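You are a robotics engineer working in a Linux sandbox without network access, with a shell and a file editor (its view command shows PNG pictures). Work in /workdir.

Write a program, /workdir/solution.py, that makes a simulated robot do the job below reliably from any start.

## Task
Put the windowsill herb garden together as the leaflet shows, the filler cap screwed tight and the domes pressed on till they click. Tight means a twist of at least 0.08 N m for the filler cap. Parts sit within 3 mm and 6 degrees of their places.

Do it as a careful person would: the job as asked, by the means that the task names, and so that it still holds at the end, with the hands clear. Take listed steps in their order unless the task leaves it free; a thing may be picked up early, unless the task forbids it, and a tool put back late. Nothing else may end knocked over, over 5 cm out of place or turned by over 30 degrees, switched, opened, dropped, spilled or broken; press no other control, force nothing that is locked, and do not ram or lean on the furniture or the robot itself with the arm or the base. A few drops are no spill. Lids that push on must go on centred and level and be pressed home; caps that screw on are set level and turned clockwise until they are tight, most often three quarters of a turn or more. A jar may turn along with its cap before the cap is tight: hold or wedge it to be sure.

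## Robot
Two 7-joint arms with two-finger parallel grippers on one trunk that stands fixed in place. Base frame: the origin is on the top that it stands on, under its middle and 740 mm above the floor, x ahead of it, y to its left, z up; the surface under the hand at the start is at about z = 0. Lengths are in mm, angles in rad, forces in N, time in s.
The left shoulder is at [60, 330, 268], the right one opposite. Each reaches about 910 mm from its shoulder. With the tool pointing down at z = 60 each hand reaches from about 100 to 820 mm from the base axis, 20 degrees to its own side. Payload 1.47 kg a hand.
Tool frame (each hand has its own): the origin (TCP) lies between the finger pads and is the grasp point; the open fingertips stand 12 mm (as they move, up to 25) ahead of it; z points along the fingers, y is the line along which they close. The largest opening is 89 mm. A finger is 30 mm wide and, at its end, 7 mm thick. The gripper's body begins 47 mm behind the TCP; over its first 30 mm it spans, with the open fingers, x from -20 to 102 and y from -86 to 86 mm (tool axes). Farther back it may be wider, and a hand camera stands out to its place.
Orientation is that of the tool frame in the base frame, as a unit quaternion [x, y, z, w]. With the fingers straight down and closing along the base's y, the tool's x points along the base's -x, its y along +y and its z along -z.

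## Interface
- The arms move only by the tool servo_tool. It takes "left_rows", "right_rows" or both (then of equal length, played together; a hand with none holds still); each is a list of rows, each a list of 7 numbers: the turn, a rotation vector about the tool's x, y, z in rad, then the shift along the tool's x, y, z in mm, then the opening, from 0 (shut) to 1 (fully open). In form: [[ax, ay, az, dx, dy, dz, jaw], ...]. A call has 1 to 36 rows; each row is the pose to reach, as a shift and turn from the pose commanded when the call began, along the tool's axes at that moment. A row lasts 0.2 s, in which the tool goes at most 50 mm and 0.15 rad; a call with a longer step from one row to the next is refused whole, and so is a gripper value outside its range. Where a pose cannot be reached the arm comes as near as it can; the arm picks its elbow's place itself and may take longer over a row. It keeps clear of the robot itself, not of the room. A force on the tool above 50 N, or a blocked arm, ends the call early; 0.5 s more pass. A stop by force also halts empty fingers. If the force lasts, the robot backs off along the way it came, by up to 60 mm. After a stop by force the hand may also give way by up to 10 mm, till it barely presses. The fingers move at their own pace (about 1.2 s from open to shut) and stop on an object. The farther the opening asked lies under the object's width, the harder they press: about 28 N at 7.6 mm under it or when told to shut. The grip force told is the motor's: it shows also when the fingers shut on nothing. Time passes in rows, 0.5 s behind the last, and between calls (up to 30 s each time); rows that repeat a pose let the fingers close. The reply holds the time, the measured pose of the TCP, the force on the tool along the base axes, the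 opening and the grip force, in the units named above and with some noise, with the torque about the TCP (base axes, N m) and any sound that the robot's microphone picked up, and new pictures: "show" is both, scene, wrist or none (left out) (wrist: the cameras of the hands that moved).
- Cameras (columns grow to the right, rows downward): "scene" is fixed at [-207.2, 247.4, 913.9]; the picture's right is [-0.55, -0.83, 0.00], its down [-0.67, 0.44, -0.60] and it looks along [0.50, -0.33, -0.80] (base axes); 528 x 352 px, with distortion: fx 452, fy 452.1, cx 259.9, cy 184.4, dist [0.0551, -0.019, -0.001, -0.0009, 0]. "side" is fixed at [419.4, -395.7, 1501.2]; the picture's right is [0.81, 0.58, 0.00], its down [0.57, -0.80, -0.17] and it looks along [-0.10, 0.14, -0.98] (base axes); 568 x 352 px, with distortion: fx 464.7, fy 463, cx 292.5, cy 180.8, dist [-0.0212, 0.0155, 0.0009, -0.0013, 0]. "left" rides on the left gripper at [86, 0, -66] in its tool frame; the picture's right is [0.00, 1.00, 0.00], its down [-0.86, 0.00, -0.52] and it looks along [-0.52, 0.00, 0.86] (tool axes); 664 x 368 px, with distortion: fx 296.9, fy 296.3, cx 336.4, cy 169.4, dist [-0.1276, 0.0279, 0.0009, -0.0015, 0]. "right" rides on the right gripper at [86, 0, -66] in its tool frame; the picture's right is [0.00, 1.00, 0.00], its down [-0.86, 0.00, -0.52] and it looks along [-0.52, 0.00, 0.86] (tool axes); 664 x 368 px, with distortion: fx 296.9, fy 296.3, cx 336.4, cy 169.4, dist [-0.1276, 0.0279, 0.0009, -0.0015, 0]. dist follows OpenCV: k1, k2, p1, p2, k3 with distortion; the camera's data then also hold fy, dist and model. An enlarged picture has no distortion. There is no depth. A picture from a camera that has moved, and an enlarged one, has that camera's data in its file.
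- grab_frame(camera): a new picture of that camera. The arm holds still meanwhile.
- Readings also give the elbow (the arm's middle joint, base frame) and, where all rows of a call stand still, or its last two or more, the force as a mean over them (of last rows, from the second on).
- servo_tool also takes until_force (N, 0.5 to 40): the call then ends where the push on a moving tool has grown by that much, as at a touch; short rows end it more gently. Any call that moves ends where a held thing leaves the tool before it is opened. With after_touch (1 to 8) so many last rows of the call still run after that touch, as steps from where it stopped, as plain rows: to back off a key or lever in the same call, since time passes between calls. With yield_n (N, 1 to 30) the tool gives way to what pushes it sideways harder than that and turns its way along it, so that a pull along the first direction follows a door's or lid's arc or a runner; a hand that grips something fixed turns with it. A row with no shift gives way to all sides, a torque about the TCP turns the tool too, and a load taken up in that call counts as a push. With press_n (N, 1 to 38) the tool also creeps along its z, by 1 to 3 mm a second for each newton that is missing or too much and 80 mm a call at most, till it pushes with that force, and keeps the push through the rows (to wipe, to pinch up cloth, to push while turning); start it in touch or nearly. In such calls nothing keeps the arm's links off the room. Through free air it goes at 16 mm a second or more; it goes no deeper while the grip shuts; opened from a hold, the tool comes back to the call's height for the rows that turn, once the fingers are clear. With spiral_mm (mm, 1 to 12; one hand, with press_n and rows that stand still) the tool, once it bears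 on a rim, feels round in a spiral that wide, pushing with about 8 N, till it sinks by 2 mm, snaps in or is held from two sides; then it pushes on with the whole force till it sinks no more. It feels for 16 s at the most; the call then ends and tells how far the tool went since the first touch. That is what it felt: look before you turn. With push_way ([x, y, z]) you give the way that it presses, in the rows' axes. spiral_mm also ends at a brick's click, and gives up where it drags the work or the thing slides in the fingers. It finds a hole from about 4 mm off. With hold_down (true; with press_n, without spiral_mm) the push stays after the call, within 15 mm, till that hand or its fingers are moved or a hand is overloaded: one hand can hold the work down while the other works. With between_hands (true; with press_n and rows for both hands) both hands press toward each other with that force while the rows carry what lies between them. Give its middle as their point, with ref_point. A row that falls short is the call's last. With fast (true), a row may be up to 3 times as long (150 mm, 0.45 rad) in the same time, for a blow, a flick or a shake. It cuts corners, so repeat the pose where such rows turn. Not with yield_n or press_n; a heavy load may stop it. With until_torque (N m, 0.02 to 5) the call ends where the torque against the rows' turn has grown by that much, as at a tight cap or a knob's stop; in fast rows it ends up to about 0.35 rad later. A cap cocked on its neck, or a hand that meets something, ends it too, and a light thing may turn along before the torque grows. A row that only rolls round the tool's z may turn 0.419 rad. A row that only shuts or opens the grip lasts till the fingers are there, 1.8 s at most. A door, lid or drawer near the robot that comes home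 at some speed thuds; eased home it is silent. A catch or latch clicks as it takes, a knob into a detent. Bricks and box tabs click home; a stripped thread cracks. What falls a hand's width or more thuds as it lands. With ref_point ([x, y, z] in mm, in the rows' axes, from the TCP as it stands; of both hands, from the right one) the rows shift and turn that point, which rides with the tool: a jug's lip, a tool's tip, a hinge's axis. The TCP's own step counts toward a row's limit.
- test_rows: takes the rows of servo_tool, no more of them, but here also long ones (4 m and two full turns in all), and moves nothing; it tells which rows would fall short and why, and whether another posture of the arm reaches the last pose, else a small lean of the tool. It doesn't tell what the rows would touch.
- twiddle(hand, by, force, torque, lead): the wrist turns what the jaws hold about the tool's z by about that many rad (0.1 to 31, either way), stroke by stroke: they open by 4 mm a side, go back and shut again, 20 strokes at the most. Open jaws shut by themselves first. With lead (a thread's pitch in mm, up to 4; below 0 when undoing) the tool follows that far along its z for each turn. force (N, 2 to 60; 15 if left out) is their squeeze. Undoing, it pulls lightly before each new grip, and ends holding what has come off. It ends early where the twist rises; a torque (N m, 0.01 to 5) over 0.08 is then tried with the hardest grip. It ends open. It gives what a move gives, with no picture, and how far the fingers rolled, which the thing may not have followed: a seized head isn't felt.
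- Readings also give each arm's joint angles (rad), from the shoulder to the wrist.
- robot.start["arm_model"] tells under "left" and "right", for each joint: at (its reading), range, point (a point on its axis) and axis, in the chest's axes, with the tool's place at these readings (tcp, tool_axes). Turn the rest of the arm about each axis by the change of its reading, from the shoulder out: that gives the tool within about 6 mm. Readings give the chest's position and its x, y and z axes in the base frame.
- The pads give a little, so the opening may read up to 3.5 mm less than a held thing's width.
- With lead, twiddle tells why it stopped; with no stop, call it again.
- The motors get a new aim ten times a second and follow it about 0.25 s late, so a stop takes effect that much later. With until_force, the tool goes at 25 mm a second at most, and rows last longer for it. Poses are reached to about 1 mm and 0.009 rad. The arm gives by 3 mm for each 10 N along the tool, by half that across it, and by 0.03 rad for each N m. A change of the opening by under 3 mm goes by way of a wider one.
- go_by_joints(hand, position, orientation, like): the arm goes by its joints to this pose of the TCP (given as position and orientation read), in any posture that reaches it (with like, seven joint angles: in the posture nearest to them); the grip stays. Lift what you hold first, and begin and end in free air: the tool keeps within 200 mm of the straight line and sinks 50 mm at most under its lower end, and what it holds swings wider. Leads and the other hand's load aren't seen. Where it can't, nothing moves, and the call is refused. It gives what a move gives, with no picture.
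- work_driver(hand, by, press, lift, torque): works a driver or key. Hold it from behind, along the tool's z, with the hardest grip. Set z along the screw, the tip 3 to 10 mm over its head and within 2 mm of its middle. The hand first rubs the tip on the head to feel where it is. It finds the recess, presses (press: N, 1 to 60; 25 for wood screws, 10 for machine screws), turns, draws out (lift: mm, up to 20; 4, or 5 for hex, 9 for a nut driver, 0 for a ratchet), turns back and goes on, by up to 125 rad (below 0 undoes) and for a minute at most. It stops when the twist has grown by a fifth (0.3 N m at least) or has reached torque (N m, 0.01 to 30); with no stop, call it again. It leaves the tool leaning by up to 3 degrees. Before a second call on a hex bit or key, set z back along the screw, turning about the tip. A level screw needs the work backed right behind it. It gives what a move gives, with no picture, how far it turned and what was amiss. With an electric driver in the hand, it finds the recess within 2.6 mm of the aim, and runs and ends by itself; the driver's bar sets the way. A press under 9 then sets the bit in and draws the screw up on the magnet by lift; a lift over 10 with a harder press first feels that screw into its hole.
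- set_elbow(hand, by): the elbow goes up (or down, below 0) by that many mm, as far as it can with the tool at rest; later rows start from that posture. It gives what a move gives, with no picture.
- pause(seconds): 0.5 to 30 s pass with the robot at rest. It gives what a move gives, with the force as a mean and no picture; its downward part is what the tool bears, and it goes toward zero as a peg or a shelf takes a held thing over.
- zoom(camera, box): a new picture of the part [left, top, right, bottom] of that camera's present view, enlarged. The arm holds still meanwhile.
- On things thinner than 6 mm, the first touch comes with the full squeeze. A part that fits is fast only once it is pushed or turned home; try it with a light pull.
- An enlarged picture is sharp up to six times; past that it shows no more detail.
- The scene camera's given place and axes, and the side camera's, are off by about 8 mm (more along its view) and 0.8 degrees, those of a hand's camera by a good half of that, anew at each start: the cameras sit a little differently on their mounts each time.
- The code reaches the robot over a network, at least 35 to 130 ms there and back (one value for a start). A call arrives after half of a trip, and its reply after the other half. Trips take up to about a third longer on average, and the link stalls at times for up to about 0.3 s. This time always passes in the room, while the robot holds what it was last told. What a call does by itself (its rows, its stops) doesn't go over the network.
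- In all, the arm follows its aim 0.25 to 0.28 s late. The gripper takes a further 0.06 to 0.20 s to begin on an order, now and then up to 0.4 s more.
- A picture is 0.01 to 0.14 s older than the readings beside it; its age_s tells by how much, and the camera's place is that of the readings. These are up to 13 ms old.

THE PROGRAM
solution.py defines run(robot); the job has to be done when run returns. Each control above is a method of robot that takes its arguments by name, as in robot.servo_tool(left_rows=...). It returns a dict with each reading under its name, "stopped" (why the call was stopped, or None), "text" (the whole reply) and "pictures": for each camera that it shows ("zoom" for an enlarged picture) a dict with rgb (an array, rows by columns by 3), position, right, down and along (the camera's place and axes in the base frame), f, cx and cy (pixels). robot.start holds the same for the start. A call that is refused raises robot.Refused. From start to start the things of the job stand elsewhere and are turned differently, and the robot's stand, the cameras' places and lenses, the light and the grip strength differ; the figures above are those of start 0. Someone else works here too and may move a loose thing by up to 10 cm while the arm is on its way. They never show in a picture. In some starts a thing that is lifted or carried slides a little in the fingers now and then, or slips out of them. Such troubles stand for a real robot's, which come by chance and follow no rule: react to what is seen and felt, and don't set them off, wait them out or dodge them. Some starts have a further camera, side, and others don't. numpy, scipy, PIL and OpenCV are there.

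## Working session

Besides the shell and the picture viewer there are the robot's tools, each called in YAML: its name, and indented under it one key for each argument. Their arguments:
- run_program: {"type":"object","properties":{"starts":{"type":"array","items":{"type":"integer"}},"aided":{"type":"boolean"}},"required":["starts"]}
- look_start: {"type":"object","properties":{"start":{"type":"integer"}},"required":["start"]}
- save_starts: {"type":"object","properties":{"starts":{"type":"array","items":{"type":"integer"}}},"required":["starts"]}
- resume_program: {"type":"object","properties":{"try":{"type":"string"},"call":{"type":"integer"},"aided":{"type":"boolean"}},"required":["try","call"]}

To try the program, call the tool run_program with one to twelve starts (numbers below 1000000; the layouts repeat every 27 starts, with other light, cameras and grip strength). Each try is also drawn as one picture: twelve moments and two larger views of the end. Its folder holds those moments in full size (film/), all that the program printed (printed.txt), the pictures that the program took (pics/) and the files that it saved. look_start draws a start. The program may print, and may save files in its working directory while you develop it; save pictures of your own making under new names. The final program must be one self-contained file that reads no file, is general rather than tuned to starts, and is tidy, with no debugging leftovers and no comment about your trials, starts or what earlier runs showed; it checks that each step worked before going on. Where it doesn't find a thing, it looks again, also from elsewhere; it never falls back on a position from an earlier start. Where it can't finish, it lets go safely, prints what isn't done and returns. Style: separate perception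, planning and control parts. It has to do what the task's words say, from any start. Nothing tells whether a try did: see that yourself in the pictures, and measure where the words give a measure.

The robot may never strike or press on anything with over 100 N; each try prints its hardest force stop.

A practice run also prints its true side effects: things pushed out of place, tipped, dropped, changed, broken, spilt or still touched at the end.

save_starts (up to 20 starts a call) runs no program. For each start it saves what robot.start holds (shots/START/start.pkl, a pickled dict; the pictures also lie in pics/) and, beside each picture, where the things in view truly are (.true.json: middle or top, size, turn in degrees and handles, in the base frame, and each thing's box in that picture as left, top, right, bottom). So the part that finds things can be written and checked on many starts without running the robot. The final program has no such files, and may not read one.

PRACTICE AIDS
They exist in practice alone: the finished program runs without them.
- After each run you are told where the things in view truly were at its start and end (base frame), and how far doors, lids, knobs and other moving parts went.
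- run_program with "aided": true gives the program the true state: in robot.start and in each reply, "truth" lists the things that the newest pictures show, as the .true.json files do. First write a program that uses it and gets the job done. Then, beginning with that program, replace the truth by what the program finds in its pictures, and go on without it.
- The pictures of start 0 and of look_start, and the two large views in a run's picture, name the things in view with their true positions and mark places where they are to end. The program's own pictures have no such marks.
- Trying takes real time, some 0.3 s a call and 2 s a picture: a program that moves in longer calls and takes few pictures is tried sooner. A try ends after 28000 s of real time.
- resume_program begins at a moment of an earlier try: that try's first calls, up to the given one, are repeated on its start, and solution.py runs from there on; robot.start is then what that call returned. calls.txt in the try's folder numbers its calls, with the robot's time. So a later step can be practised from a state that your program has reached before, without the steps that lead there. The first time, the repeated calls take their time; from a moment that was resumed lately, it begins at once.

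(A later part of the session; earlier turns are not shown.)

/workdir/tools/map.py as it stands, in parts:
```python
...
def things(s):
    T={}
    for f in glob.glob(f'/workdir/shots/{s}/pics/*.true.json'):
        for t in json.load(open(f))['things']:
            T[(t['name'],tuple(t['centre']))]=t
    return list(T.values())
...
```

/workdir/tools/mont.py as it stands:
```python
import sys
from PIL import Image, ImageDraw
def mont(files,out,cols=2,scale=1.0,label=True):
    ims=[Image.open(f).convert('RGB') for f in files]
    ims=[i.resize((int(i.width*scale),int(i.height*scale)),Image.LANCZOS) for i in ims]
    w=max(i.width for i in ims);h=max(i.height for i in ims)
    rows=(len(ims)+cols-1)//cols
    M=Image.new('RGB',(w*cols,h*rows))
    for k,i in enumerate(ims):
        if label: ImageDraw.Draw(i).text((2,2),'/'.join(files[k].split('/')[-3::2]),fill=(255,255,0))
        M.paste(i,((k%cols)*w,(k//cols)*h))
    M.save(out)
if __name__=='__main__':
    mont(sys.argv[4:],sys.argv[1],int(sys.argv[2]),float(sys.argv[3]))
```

View /workdir/tmp/a.png

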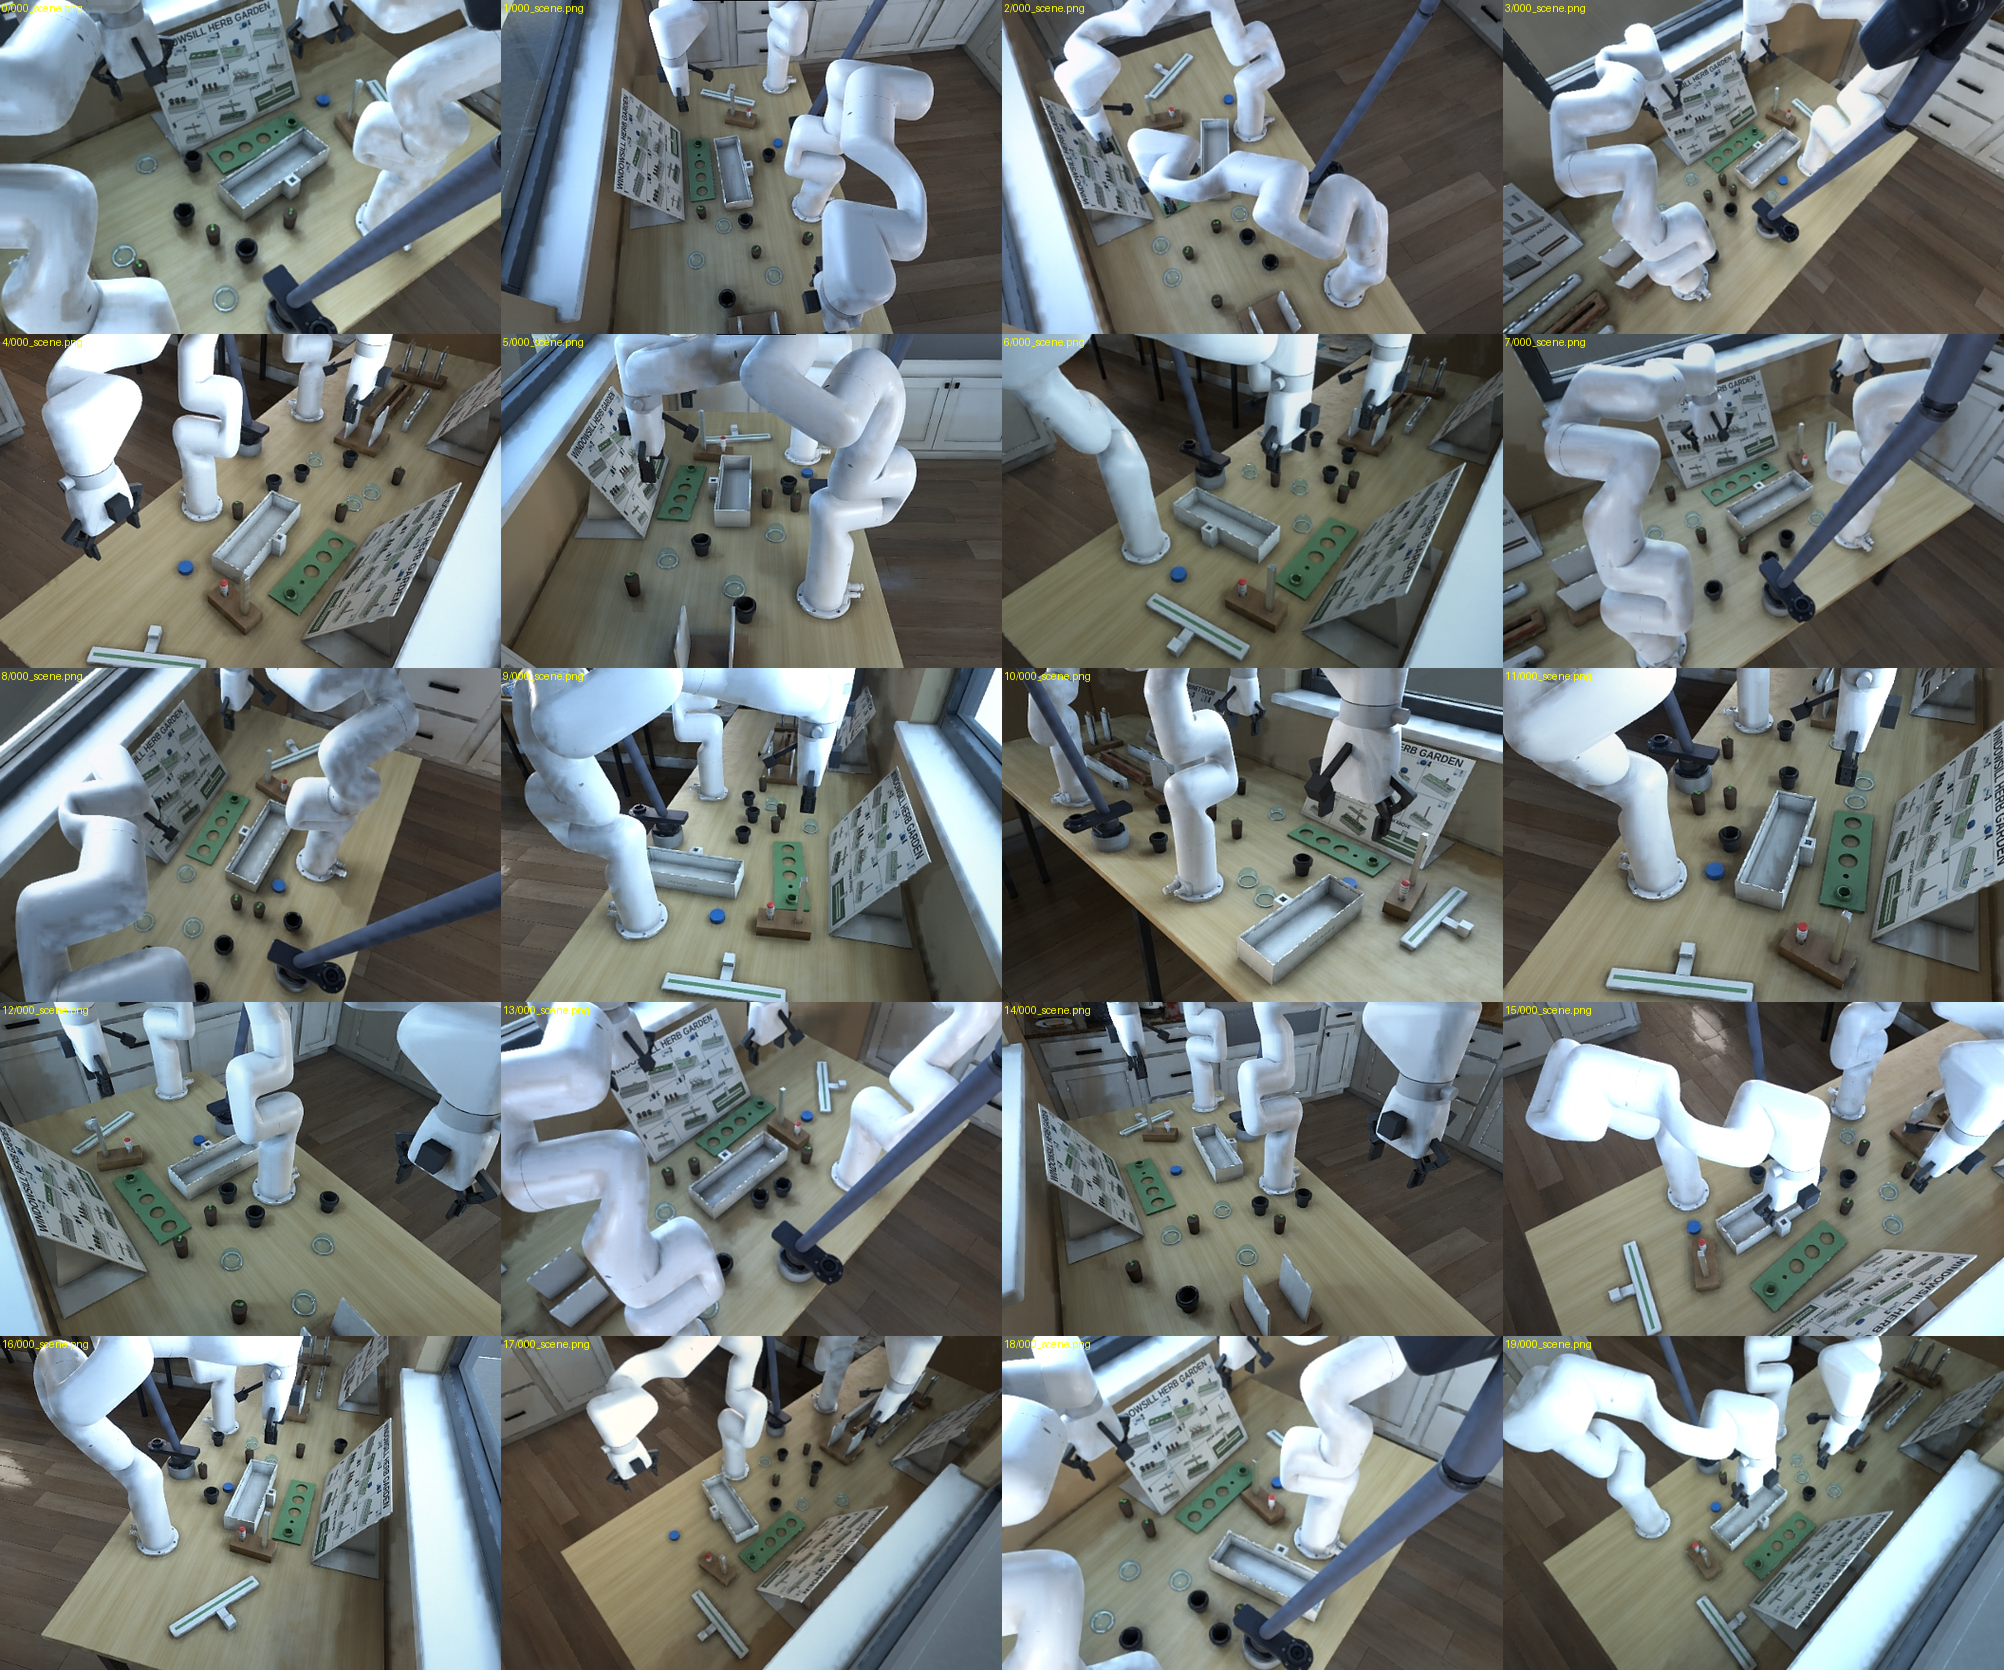

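View /workdir/tmp/b.png

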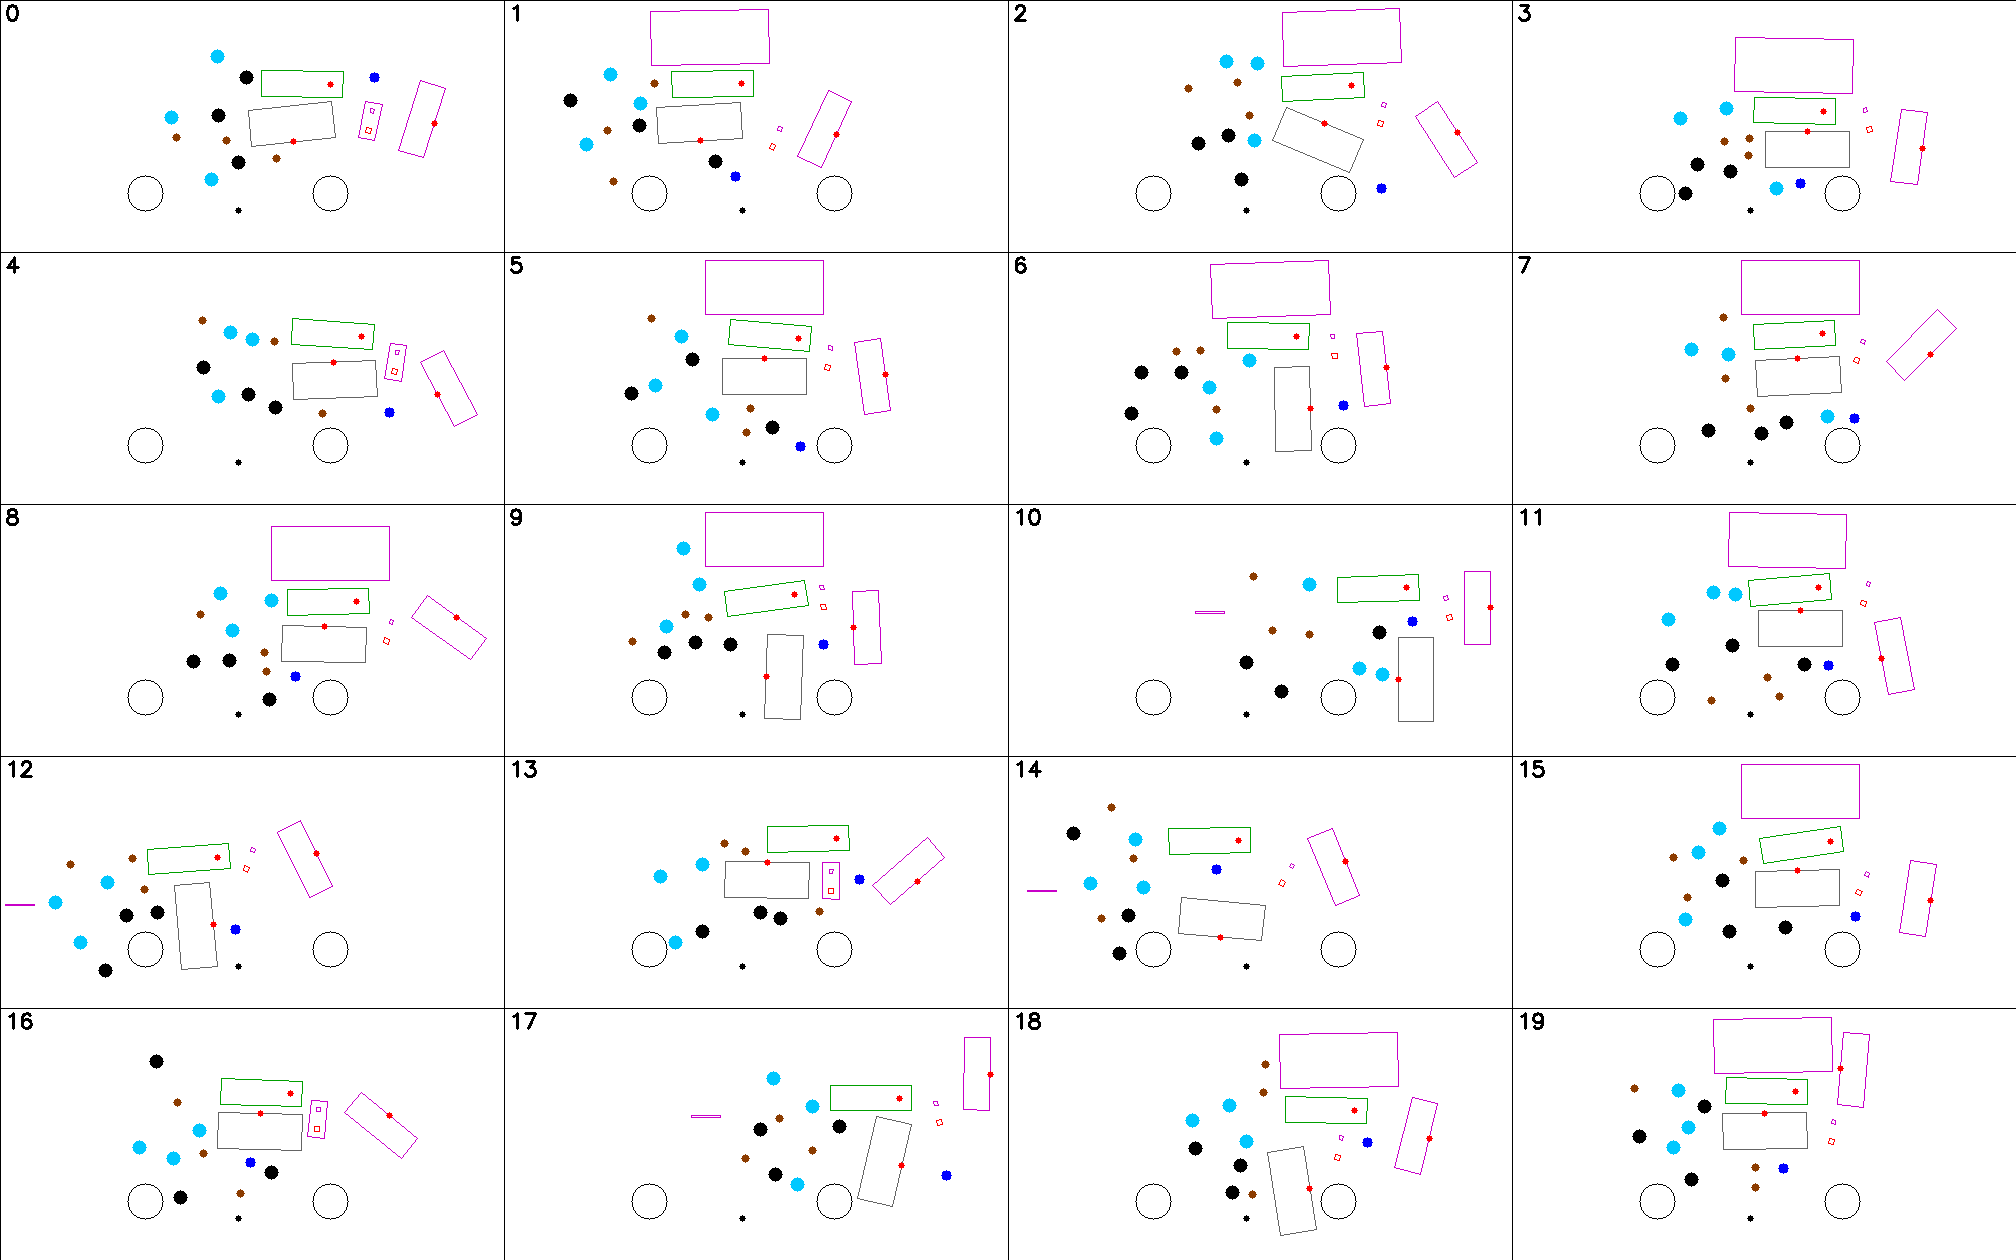

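```bash
cd /workdir
python3 - <<'E'
import pickle,numpy as np
from scipy.spatial.transform import Rotation as Ro
np.set_printoptions(precision=3,suppress=True,linewidth=200)
for s in (0,1,5,10):
  st=pickle.load(open(f'shots/{s}/start.pkl','rb'))
  for h in('left','right'):
    m=st['arm_model'][h]
    P=np.array(m['point']);A=np.array(m['axis']);q=np.array(m['at']);t=np.array(m['tcp']);R=np.array(m['tool_axes']).T
    # unwind to zero
    for i in range(6,-1,-1):
        r=Ro.from_rotvec(-q[i]*A[i]/np.linalg.norm(A[i])).as_matrix()
        P[i+1:]=(P[i+1:]-P[i])@r.T+P[i];A[i+1:]=A[i+1:]@r.T;t=r@(t-P[i])+P[i];R=r@R
    if s in(0,10): print(s,h,q);print(np.c_[P,A]);print(t,R.ravel())
    Rt=Ro.from_quat(st[h+'_orientation']).as_matrix();p=st['pictures'][h]
    print(s,h,'cam in tool',Rt.T@(p['position']-np.array(st[h+'_position'])),Rt.T@p['along'],Rt.T@p['right'], np.array(m['tcp'])+st['chest position']-st[h+'_position'],q)
print(st.keys(),st['pictures']['left'].keys())
E
```

```text
0 left [ 0.504  0.017  0.095  1.668 -0.003  1.456 -2.541]
[[ 60.    330.      0.      0.      0.     -1.   ]
 [ 60.    330.      0.      0.      1.      0.   ]
 [ 59.963 329.977 293.041   0.      0.     -1.   ]
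 [112.504 330.01  293.027  -0.      1.     -0.   ]
 [ 34.958 330.002 635.485  -0.      0.     -1.   ]
 [ 34.958 330.002 635.485   0.      1.      0.   ]
 [-41.065 329.983 732.531  -0.      0.     -1.   ]]
[-41.084 329.961 882.331] [-1. -0.  0.  0. -1. -0.  0. -0.  1.]
0 left cam in tool [ 87.465   0.21  -67.475] [-0.517 -0.001  0.856] [-0.001  1.     0.001] [-0.1  0.3  0.2] [ 0.504  0.017  0.095  1.668 -0.003  1.456 -2.541]
0 right [-0.994 -0.52   0.72   2.223  0.344  1.339  2.716]
[[  60.    -330.       0.       0.       0.       1.   ]
 [  60.    -330.       0.       0.       1.       0.   ]
 [  59.975 -329.97   293.01    -0.      -0.       1.   ]
 [ 112.523 -330.069  293.046    0.       1.       0.   ]
 [  34.987 -330.074  635.561   -0.      -0.       1.   ]
 [  34.987 -330.074  635.561   -0.       1.       0.   ]
 [ -40.971 -330.022  732.555   -0.      -0.       1.   ]]
[ -40.99  -330.043  882.355] [-1.  0. -0. -0. -1. -0. -0. -0.  1.]
0 right cam in tool [ 86.5   0.7 -67.4] [-0.517  0.     0.856] [-0.  1. -0.] [-0.1  0.2  0.4] [-0.994 -0.52   0.72   2.223  0.344  1.339  2.716]
1 left cam in tool [ 86.3  -0.7 -67.1] [-0.517  0.     0.856] [-0.001  1.    -0.001] [-0.8  0.1 -0.2] [-1.171 -0.265 -0.068  1.998 -0.018  1.408  1.908]
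1 right cam in tool [ 86.8  -0.1 -66.8] [-0.517 -0.     0.856] [-0.001  1.    -0.   ] [-0.2  0.2 -0.2] [ 0.537  0.181  0.193  1.624 -0.035  1.34  -2.407]
5 left cam in tool [ 86.5  -0.8 -67.1] [-0.517 -0.001  0.856] [-0.     1.     0.001] [ 0.   0.3 -0.1] [ 1.304 -0.341 -0.872  2.083 -0.269  1.292 -2.605]
5 right cam in tool [ 87.   0. -67.] [-0.517 -0.001  0.856] [-0.     1.     0.001] [-0.2  0.1  0. ] [ 1.42  -0.49  -0.867  2.172 -0.38   1.32  -2.427]
10 left [ 0.82   0.328 -0.018  1.529  0.006  1.284 -2.341]
[[ 60.    330.      0.      0.      0.     -1.   ]
 [ 60.    330.      0.     -0.      1.      0.   ]
 [ 59.984 329.969 293.063   0.     -0.     -1.   ]
 [112.458 330.017 292.983  -0.      1.      0.   ]
 [ 34.85  329.934 635.503   0.      0.     -1.   ]
 [ 34.85  329.934 635.503  -0.      1.      0.   ]
 [-41.186 329.998 732.547  -0.      0.     -1.   ]]
[-41.199 329.99  882.347] [-1.  0.  0. -0. -1. -0.  0. -0.  1.]
10 left cam in tool [ 87.2  -0.4 -67.4] [-0.517 -0.     0.856] [0. 1. 0.] [ 0.1  0.3 -0.1] [ 0.82   0.328 -0.018  1.529  0.006  1.284 -2.341]
10 right [-1.53  -0.257 -0.017  1.923 -0.004  1.476  1.596]
[[  60.    -330.       0.       0.       0.       1.   ]
 [  60.    -330.       0.       0.       1.       0.   ]
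 [  60.052 -329.973  293.044    0.       0.       1.   ]
 [ 112.481 -329.957  292.995    0.       1.       0.   ]
 [  34.913 -329.969  635.49     0.      -0.       1.   ]
 [  34.913 -329.969  635.49     0.       1.       0.   ]
 [ -41.093 -330.057  732.501    0.      -0.       1.   ]]
[ -41.086 -330.079  882.301] [-1. -0.  0.  0. -1. -0.  0. -0.  1.]
10 right cam in tool [ 86.6   0.4 -67. ] [-0.517  0.     0.856] [ 0.  1. -0.] [0.4 0.  0.1] [-1.53  -0.257 -0.017  1.923 -0.004  1.476  1.596]
dict_keys(['stopped', 'text', 'time', 'left_position', 'left_orientation', 'left_force', 'left_torque', 'left_finger_gap', 'left_grasp_force', 'left_joint angles', 'left_elbow', 'right_position', 'right_orientation', 'right_force', 'right_torque', 'right_finger_gap', 'right_grasp_force', 'right_joint angles', 'right_elbow', 'chest position', 'chest axes', 'pictures', 'arm_model']) dict_keys(['position', 'right', 'down', 'along', 'f', 'cx', 'cy', 'fy', 'dist', 'model', 'age_s', 'rgb'])
```

```bash
cd /workdir; cat > tools/ex.py <<'E'
import numpy as np, pickle
from scipy.spatial.transform import Rotation as Ro
def down(yaw,tilt=0.):
    """tool pointing down; tool x (camera side) points to heading yaw (deg); tilt about tool y so z leans toward the camera side"""
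    a=np.radians(yaw)
    x=np.array([np.cos(a),np.sin(a),0]);z=np.array([0,0,-1.])
    R=np.c_[x,np.cross(z,x),z]
    return R@Ro.from_rotvec([0,np.radians(tilt),0]).as_matrix()
class Arm:
    def __init__(s,robot,h):
        s.r=robot;s.h=h;st=robot.start
        s.p=np.array(st[h+'_position'],float);s.R=Ro.from_quat(st[h+'_orientation']).as_matrix();s.jaw=1.;s.last=st
    def sync(s):
        s.p=np.array(s.last[s.h+'_position'],float);s.R=Ro.from_quat(s.last[s.h+'_orientation']).as_matrix()
    def go(s,p=None,R=None,jaw=None,step=40,hold=0,show='none',v=True,rot=None,**kw):
        p=s.p if p is None else np.array(p,float);R=s.R if R is None else R
        jaw=s.jaw if jaw is None else jaw
        rv=Ro.from_matrix(s.R.T@R).as_rotvec() if rot is None else np.array(rot,float);d=s.R.T@(p-s.p)
        n=int(max(1,np.ceil(np.linalg.norm(d)/step),np.ceil(np.linalg.norm(rv)/.14)))
        rows=[[*map(float,rv*k/n),*map(float,d*k/n),jaw] for k in range(1,n+1)]
        rows+=[rows[-1]]*hold
        r=s.r.servo_tool(**{s.h+'_rows':rows},show=show,**kw)
        s.last=r;s.p=p;s.R=s.R@Ro.from_rotvec(rv).as_matrix();s.jaw=jaw
        if r['stopped'] or kw: s.sync()
        if v: s.rep(r,p)
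        return r
    def rep(s,r,p=None):
        h=s.h
        extra=[l for l in r['text'].split('\n') if not l.startswith(('left_','right_','chest','time'))]
        print(h,'t',r['time'],'aim',None if p is None else np.round(p,1),'at',r[h+'_position'],'F',r[h+'_force'],'T',r[h+'_torque'],'gap',r[h+'_finger_gap'],'gf',r[h+'_grasp_force'],'q',np.round(r[h+'_joint angles'],2),r['stopped'],extra)
    def look(s,target,dist,yaw,pitch=0):
        """camera looks at target; pitch 0 = straight down, 31 = tool vertical"""
        R=down(yaw,31.1-pitch)
        al=R@np.array([-.517,0,.856]);c=np.array(target)-al*dist
        return c-R@np.array([86.6,0,-67.1]),R
def truth(r,name): return [t for t in r['truth'] if t['name'].endswith(name)]
E
cat > solution.py <<'E'
import sys,os
sys.path.insert(0,'/workdir/tools')
from ex import *
def run(robot):
    print(os.getcwd())
    L=Arm(robot,'left');Rr=Arm(robot,'right')
    def shot(A,t,d,yaw,pitch,box=None):
        p,R=A.look(t,d,yaw,pitch)
        r=A.go(p,R,show='wrist')
        if box:
            w=box/d*297
            z=robot.zoom(camera=A.h,box=[int(336-w*.9),int(169-w/2),int(336+w*.9),int(169+w/2)])
        return r
    Rr.go([400,-400,330])
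    r=shot(L,[337,69,25],170,180,0,80);print(r['text'])
    shot(L,[337,69,25],170,180,40,80)
    shot(L,[332,238,18],170,180,31,80)
    shot(L,[332,238,18],170,180,0,80)
    shot(L,[332,238,18],190,140,55,80)
    shot(L,[260,219,33],190,90,55,90)
    L.go([340,120,250],down(140))
    shot(L,[337,69,25],200,90,60,80)
    L.go([340,250,300],down(140))
    shot(Rr,[307,-192,60],280,180,0,190)
    shot(Rr,[260,-197,60],200,180,0,80)
    shot(Rr,[450,-230,10],300,180,15,190)
    shot(Rr,[450,-310,10],280,180,31,100)
    Rr.go([400,-450,330],down(180))
    shot(Rr,[318,-472,90],380,180,0,200)
    shot(Rr,[324,-657,13],300,180,0,300)
    shot(Rr,[324,-657,13],250,250,40,170)
    shot(Rr,[318,-472,90],300,270,55,200)
    Rr.go([400,-650,330],down(270))
    shot(Rr,[472,-486,8],230,270,31,70)
E
```

```text
(no output)
```

run_program:
  starts: [0]
  aided: true

```text
start 0: the program ran to its end; ended at 43 s after 37 calls; force stops 0; side effects: none; picture: runs/003_start0/film.png
truly, at the start (base frame, mm): garden tank middle [307.0, -192.0, 30.0], turned 96.0 degrees; garden deck middle [450.0, -230.0, 10.0], turned -91.0 degrees; plant basket middle [337.0, 69.0, 25.0], turned -50.0 degrees; seedling plug middle [249.0, 40.0, 33.0], turned 153.0 degrees; plant basket middle [474.0, -32.0, 25.0], turned 167.0 degrees; seedling plug middle [183.0, -137.0, 33.0], turned -44.0 degrees; plant basket middle [170.0, -2.0, 25.0], turned -63.0 degrees; seedling plug middle [260.0, 219.0, 33.0], turned 7.0 degrees; water gauge middle [284.0, -465.0, 46.0], turned -102.0 degrees; lamp post middle [353.0, -480.0, 90.0], turned -102.0 degrees; lamp bar middle [324.0, -657.0, 13.0], turned 163.0 degrees; filler cap middle [472.0, -486.0, 8.0], turned 115.0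 degrees; dome middle [550.0, 74.0, 18.0], turned -12.0 degrees; dome middle [109.0, 94.0, 18.0], turned -134.0 degrees; dome middle [332.0, 238.0, 18.0], turned -48.0 degrees; post holder middle [318.0, -472.0, 17.0], turned -102.0 degrees
truly, at the end (base frame, mm): garden tank middle [307.0, -192.0, 30.0], turned 96.0 degrees; garden deck middle [450.0, -230.0, 10.0], turned -91.0 degrees; plant basket middle [337.0, 69.0, 25.0], turned -50.0 degrees; seedling plug middle [249.0, 40.0, 33.0], turned 153.0 degrees; plant basket middle [474.0, -32.0, 25.0], turned 167.0 degrees; seedling plug middle [183.0, -137.0, 33.0], turned -44.0 degrees; plant basket middle [170.0, -2.0, 25.0], turned -63.0 degrees; seedling plug middle [260.0, 219.0, 33.0], turned 7.0 degrees; water gauge middle [284.0, -465.0, 46.0], turned -102.0 degrees; lamp post middle [353.0, -480.0, 90.0], turned -102.0 degrees; lamp bar middle [324.0, -657.0, 13.0], turned 163.0 degrees; filler cap middle [472.0, -486.0, 8.0], turned 115.0 degrees; dome middle [550.0, 74.0, 18.0], turned -12.0 degrees; dome middle [109.0, 94.0, 18.0], turned -134.0 degrees; dome middle [332.0, 238.0, 18.0], turned -48.0 degrees; post holder middle [318.0, -472.0, 17.0], turned -102.0 degrees
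 2.92] None ["right joints allow a turn about the tool's z of: [0.873, -6.283]"]
right t 24.2 aim [ 299.4 -197.   157.8] at [301.3, -196.7, 156.2] F [-1.0, 0.5, 0.5] T [0.01, 0.01, 0.0] gap 88.8 gf 0.1 q [-1.18 -0.83  1.34  2.33  0.7   1.74  2.82] None ["right joints allow a turn about the tool's z of: [0.873, -6.283]"]
right t 25.7 aim [ 436.8 -230.   211.3] at [435.3, -229.7, 210.5] F [-0.3, 0.2, -0.5] T [0.0, 0.02, -0.01] gap 88.8 gf 0.1 q [-1.48 -0.76  1.39  2.04  0.66  1.62  2.79] None ["right joints allow a turn about the tool's z of: [0.698, -6.283]"]
right t 27.1 aim [ 392.1 -310.   182.7] at [391.3, -310.4, 182.2] F [-0.2, 0.4, 0.1] T [-0.01, -0.04, 0.0] gap 88.8 gf 0.0 q [-1.17 -0.92  1.05  2.52  0.8   1.31  2.52] None ["right joints allow a turn about the tool's z of: [0.698, -6.283]"]
right t 29.1 aim [ 400. -450.  330.] at [399.0, -450.9, 330.5] F [-0.6, 0.2, 0.3] T [0.05, -0.03, 0.01] gap 88.8 gf 0.0 q [-1.45 -0.66  0.79  2.12  0.45  1.53  2.35] None ["right joints allow a turn about the tool's z of: [1.571, -5.934]"]
right t 30.5 aim [ 357.3 -472.   367.8] at [356.2, -472.7, 367.5] F [-0.2, -0.4, 0.0] T [-0.01, -0.04, 0.02] gap 88.8 gf 0.1 q [-1.77 -0.31  1.25  1.72 -0.    1.98  2.54] None ["right joints allow a turn about the tool's z of: [1.92, -5.76]"]
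right t 32.8 aim [ 363.3 -657.   210.8] at [361.1, -654.3, 211.2] F [0.1, 0.6, -0.2] T [0.01, -0.01, -0.05] gap 88.8 gf 0.1 q [-2.82 -0.55  1.95  1.77  0.09  1.52  2.22] None ["right joints allow a turn about the tool's z of: [1.571, -5.411]"]
right t 35.7 aim [ 301.8 -718.   151.5] at [300.5, -718.0, 151.2] F [0.3, -1.0, 1.5] T [-0.02, -0.04, -0.01] gap 88.8 gf 0.1 q [-3.06 -0.33  1.91  2.09  0.47  1.1   0.52] None ["right joints allow a turn about the tool's z of: [2.967, -3.491]"]
right t 37.3 aim [ 318.  -611.5  235.7] at [320.4, -612.3, 235.7] F [0.4, -0.3, -0.1] T [-0.03, 0.01, 0.03] gap 88.8 gf 0.0 q [-2.46 -0.14  1.43  2.01  0.34  1.52  0.44] None ["right joints allow a turn about the tool's z of: [3.316, -3.491]"]
right t 39.7 aim [ 400. -650.  330.] at [400.3, -651.1, 331.3] F [0.5, 0.0, 0.4] T [0.02, -0.01, 0.0] gap 88.8 gf 0.1 q [-2.35 -0.36  1.37  1.77  0.35  1.46  0.54] None ["right joints allow a turn about the tool's z of: [2.967, -3.84]"]
right t 42.5 aim [ 472.  -518.1  137.8] at [470.6, -517.1, 136.8] F [-1.0, 0.8, 0.5] T [0.0, 0.0, 0.0] gap 88.8 gf 0.0 q [-2.16 -0.55  1.64  2.21  0.67  1.    0.65] None ["right joints allow a turn about the tool's z of: [2.618, -4.014]"]
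```

```bash
cd /workdir; head -32 runs/003_start0/printed.txt | cut -c1-300; ls runs/003_start0/pics | grep png | tr '\n' ' '; python3 tools/mont.py tmp/a.png 3 1 $(ls runs/003_start0/pics/*zoom.png | head -9);  python3 tools/mont.py tmp/b.png 3 1 $(ls runs/003_start0/pics/*zoom.png | tail -n +10)
```

```text
/workdir/runs/003_start0
right t 1.0 aim [ 400. -400.  330.] at [401.4, -399.3, 330.3] F [-0.6, 0.3, -0.6] T [0.0, -0.01, 0.0] gap 88.8 gf 0.1 q [-1.   -0.57  0.6   2.16  0.31  1.47  2.63] None ["right joints allow a turn about the tool's z of: [1.396, -6.283]"]
left t 3.1 aim [376.4  69.   92.8] at [376.2, 69.0, 94.8] F [-0.7, -0.5, 0.1] T [-0.01, -0.06, 0.03] gap 88.8 gf 0.1 q [ 0.44  0.35  0.12  2.    0.24  1.28 -2.72] None ["left joints allow a turn about the tool's z of: [0.349, -6.283]"]
time: 3.1
left_position: [376.2, 69.0, 94.8]
left_orientation: [0.002, 0.963, 0.001, -0.268]
left_force: [-0.7, -0.5, 0.1]
left_torque: [-0.01, -0.06, 0.03]
left_finger_gap: 88.8
left_grasp_force: 0.1
left_joint angles: [0.438, 0.349, 0.115, 1.997, 0.244, 1.279, -2.719]
left_elbow: [192.6, 263.6, 530.7]
right_position: [401.6, -399.2, 329.9]
right_orientation: [0.0, 1.0, 0.0, 0.0]
right_force: [-0.5, 0.1, -0.8]
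right_torque: [0.01, -0.02, -0.01]
right_finger_gap: 88.8
right_grasp_force: 0.0
right_joint angles: [-0.998, -0.565, 0.599, 2.162, 0.309, 1.468, 2.632]
right_elbow: [20.1, -210.5, 537.4]
left joints allow a turn about the tool's z of: [0.349, -6.283]
chest position: [-0.1, 0.2, 268.2]
chest axes: [[1.0, 0.0, 0.0], [0.0, 1.0, 0.0], [0.0, 0.0, 1.0]]
left t 4.8 aim [323.6  69.  102.3] at [324.4, 68.8, 102.3] F [0.4, 1.1, -1.0] T [-0.03, 0.0, 0.01] gap 88.8 gf 0.1 q [ 0.56 -0.18  0.26  2.66 -0.13  0.55 -2.21] None ["left joints allow a turn about the tool's z of: [0.873, -6.109]"]
left t 6.6 aim [330.8 238.   96.4] at [331.0, 239.1, 97.3] F [0.4, 0.5, -0.7] T [-0.01, 0.02, -0.01] gap 88.8 gf 0.0 q [ 0.43 -0.41 -0.12  2.86 -0.08  0.7  -2.76] None ["left joints allow a turn about the tool's z of: [1.047, -6.283]"]
left t 8.1 aim [371.4 238.   85.8] at [371.1, 238.2, 85.4] F [-0.3, 0.0, 0.9] T [0.0, -0.01, -0.01] gap 88.8 gf 0.0 q [ 0.44  0.18 -0.23  2.26  0.15  1.24 -3.03] None ["left joints allow a turn about the tool's z of: [0.0, -6.283]"]
left t 12.2 aim [294.2 269.7 100.6] at [316.2, 260.7, 97.2] F [2.3, -1.6, 0.7] T [0.1, 0.15, -0.21] gap 88.8 gf 0.0 q [-1.94  1.3   1.92  2.93 -1.19  1.21 -2.65] None ["left hand out of reach, approached as far as the arm can: row 7 (row 7: the arm would meet the robot's body; short by 4.0 mm and 0.
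left t 14.1 aim [260.  268.3 115.6] at [297.9, 254.4, 112.1] F [0.4, 0.7, -1.1] T [0.0, 0.02, 0.01] gap 88.8 gf 0.0 q [-1.74  2.06  1.85  2.82 -1.26  1.88 -3.07] None ['left hand out of reach, approached as far as the arm can: row 5 (row 5: joint 2, 7 at its end (1 is at the shoulder); short by 2.0 
left t 16.3 aim [340. 120. 250.] at [466.0, 153.2, 196.6] F [-0.6, -0.1, -0.1] T [-0.02, 0.04, 0.02] gap 88.8 gf 0.0 q [-0.76  1.22  1.79  1.82 -0.96  1.86 -2.19] None ["left joints allow a turn about the tool's z of: [1.047, -5.934]"]
left t 18.5 aim [337. 134. 108.] at [419.6, 172.8, 64.9] F [-0.4, -0.4, 0.2] T [-0.01, 0.0, 0.01] gap 88.8 gf 0.0 q [-1.35  1.75  1.62  2.48 -1.48  1.41 -3.05] None ["left joints allow a turn about the tool's z of: [0.0, -6.283]"]
left t 21.0 aim [340. 250. 300.] at [420.5, 261.7, 271.7] F [0.0, 0.0, -0.5] T [0.0, 0.05, -0.03] gap 88.8 gf 0.1 q [-1.13  1.15  2.02  1.95 -0.8   1.99 -2.32] None ["left joints allow a turn about the tool's z of: [1.222, -6.109]"]
right t 22.9 aim [ 346.3 -192.   237.8] at [347.4, -192.0, 237.7] F [0.1, -0.1, 0.2] T [0.0, -0.01, -0.01] gap 88.8 gf 0.1 q [-1.29 -0.68  1.32  2.05  0.56  1.88  2.92] None ["right joints allow a turn about the tool's z of: [0.873, -6.283]"]
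000_left.png 000_right.png 000_scene.png 000_side.png 002_left.png 003_zoom.png 004_left.png 005_zoom.png 006_left.png 008_zoom.png 009_left.png 010_zoom.png 011_left.png 013_zoom.png 014_left.png 015_zoom.png 017_left.png 019_zoom.png 021_right.png 022_zoom.png 023_right.png 025_zoom.png 026_right.png 027_zoom.png 028_right.png 029_zoom.png 031_right.png 033_zoom.png 034_right.png 035_zoom.png 036_right.png 038_zoom.png 039_right.png 040_zoom.png 042_right.png 044_zoom.png 
```

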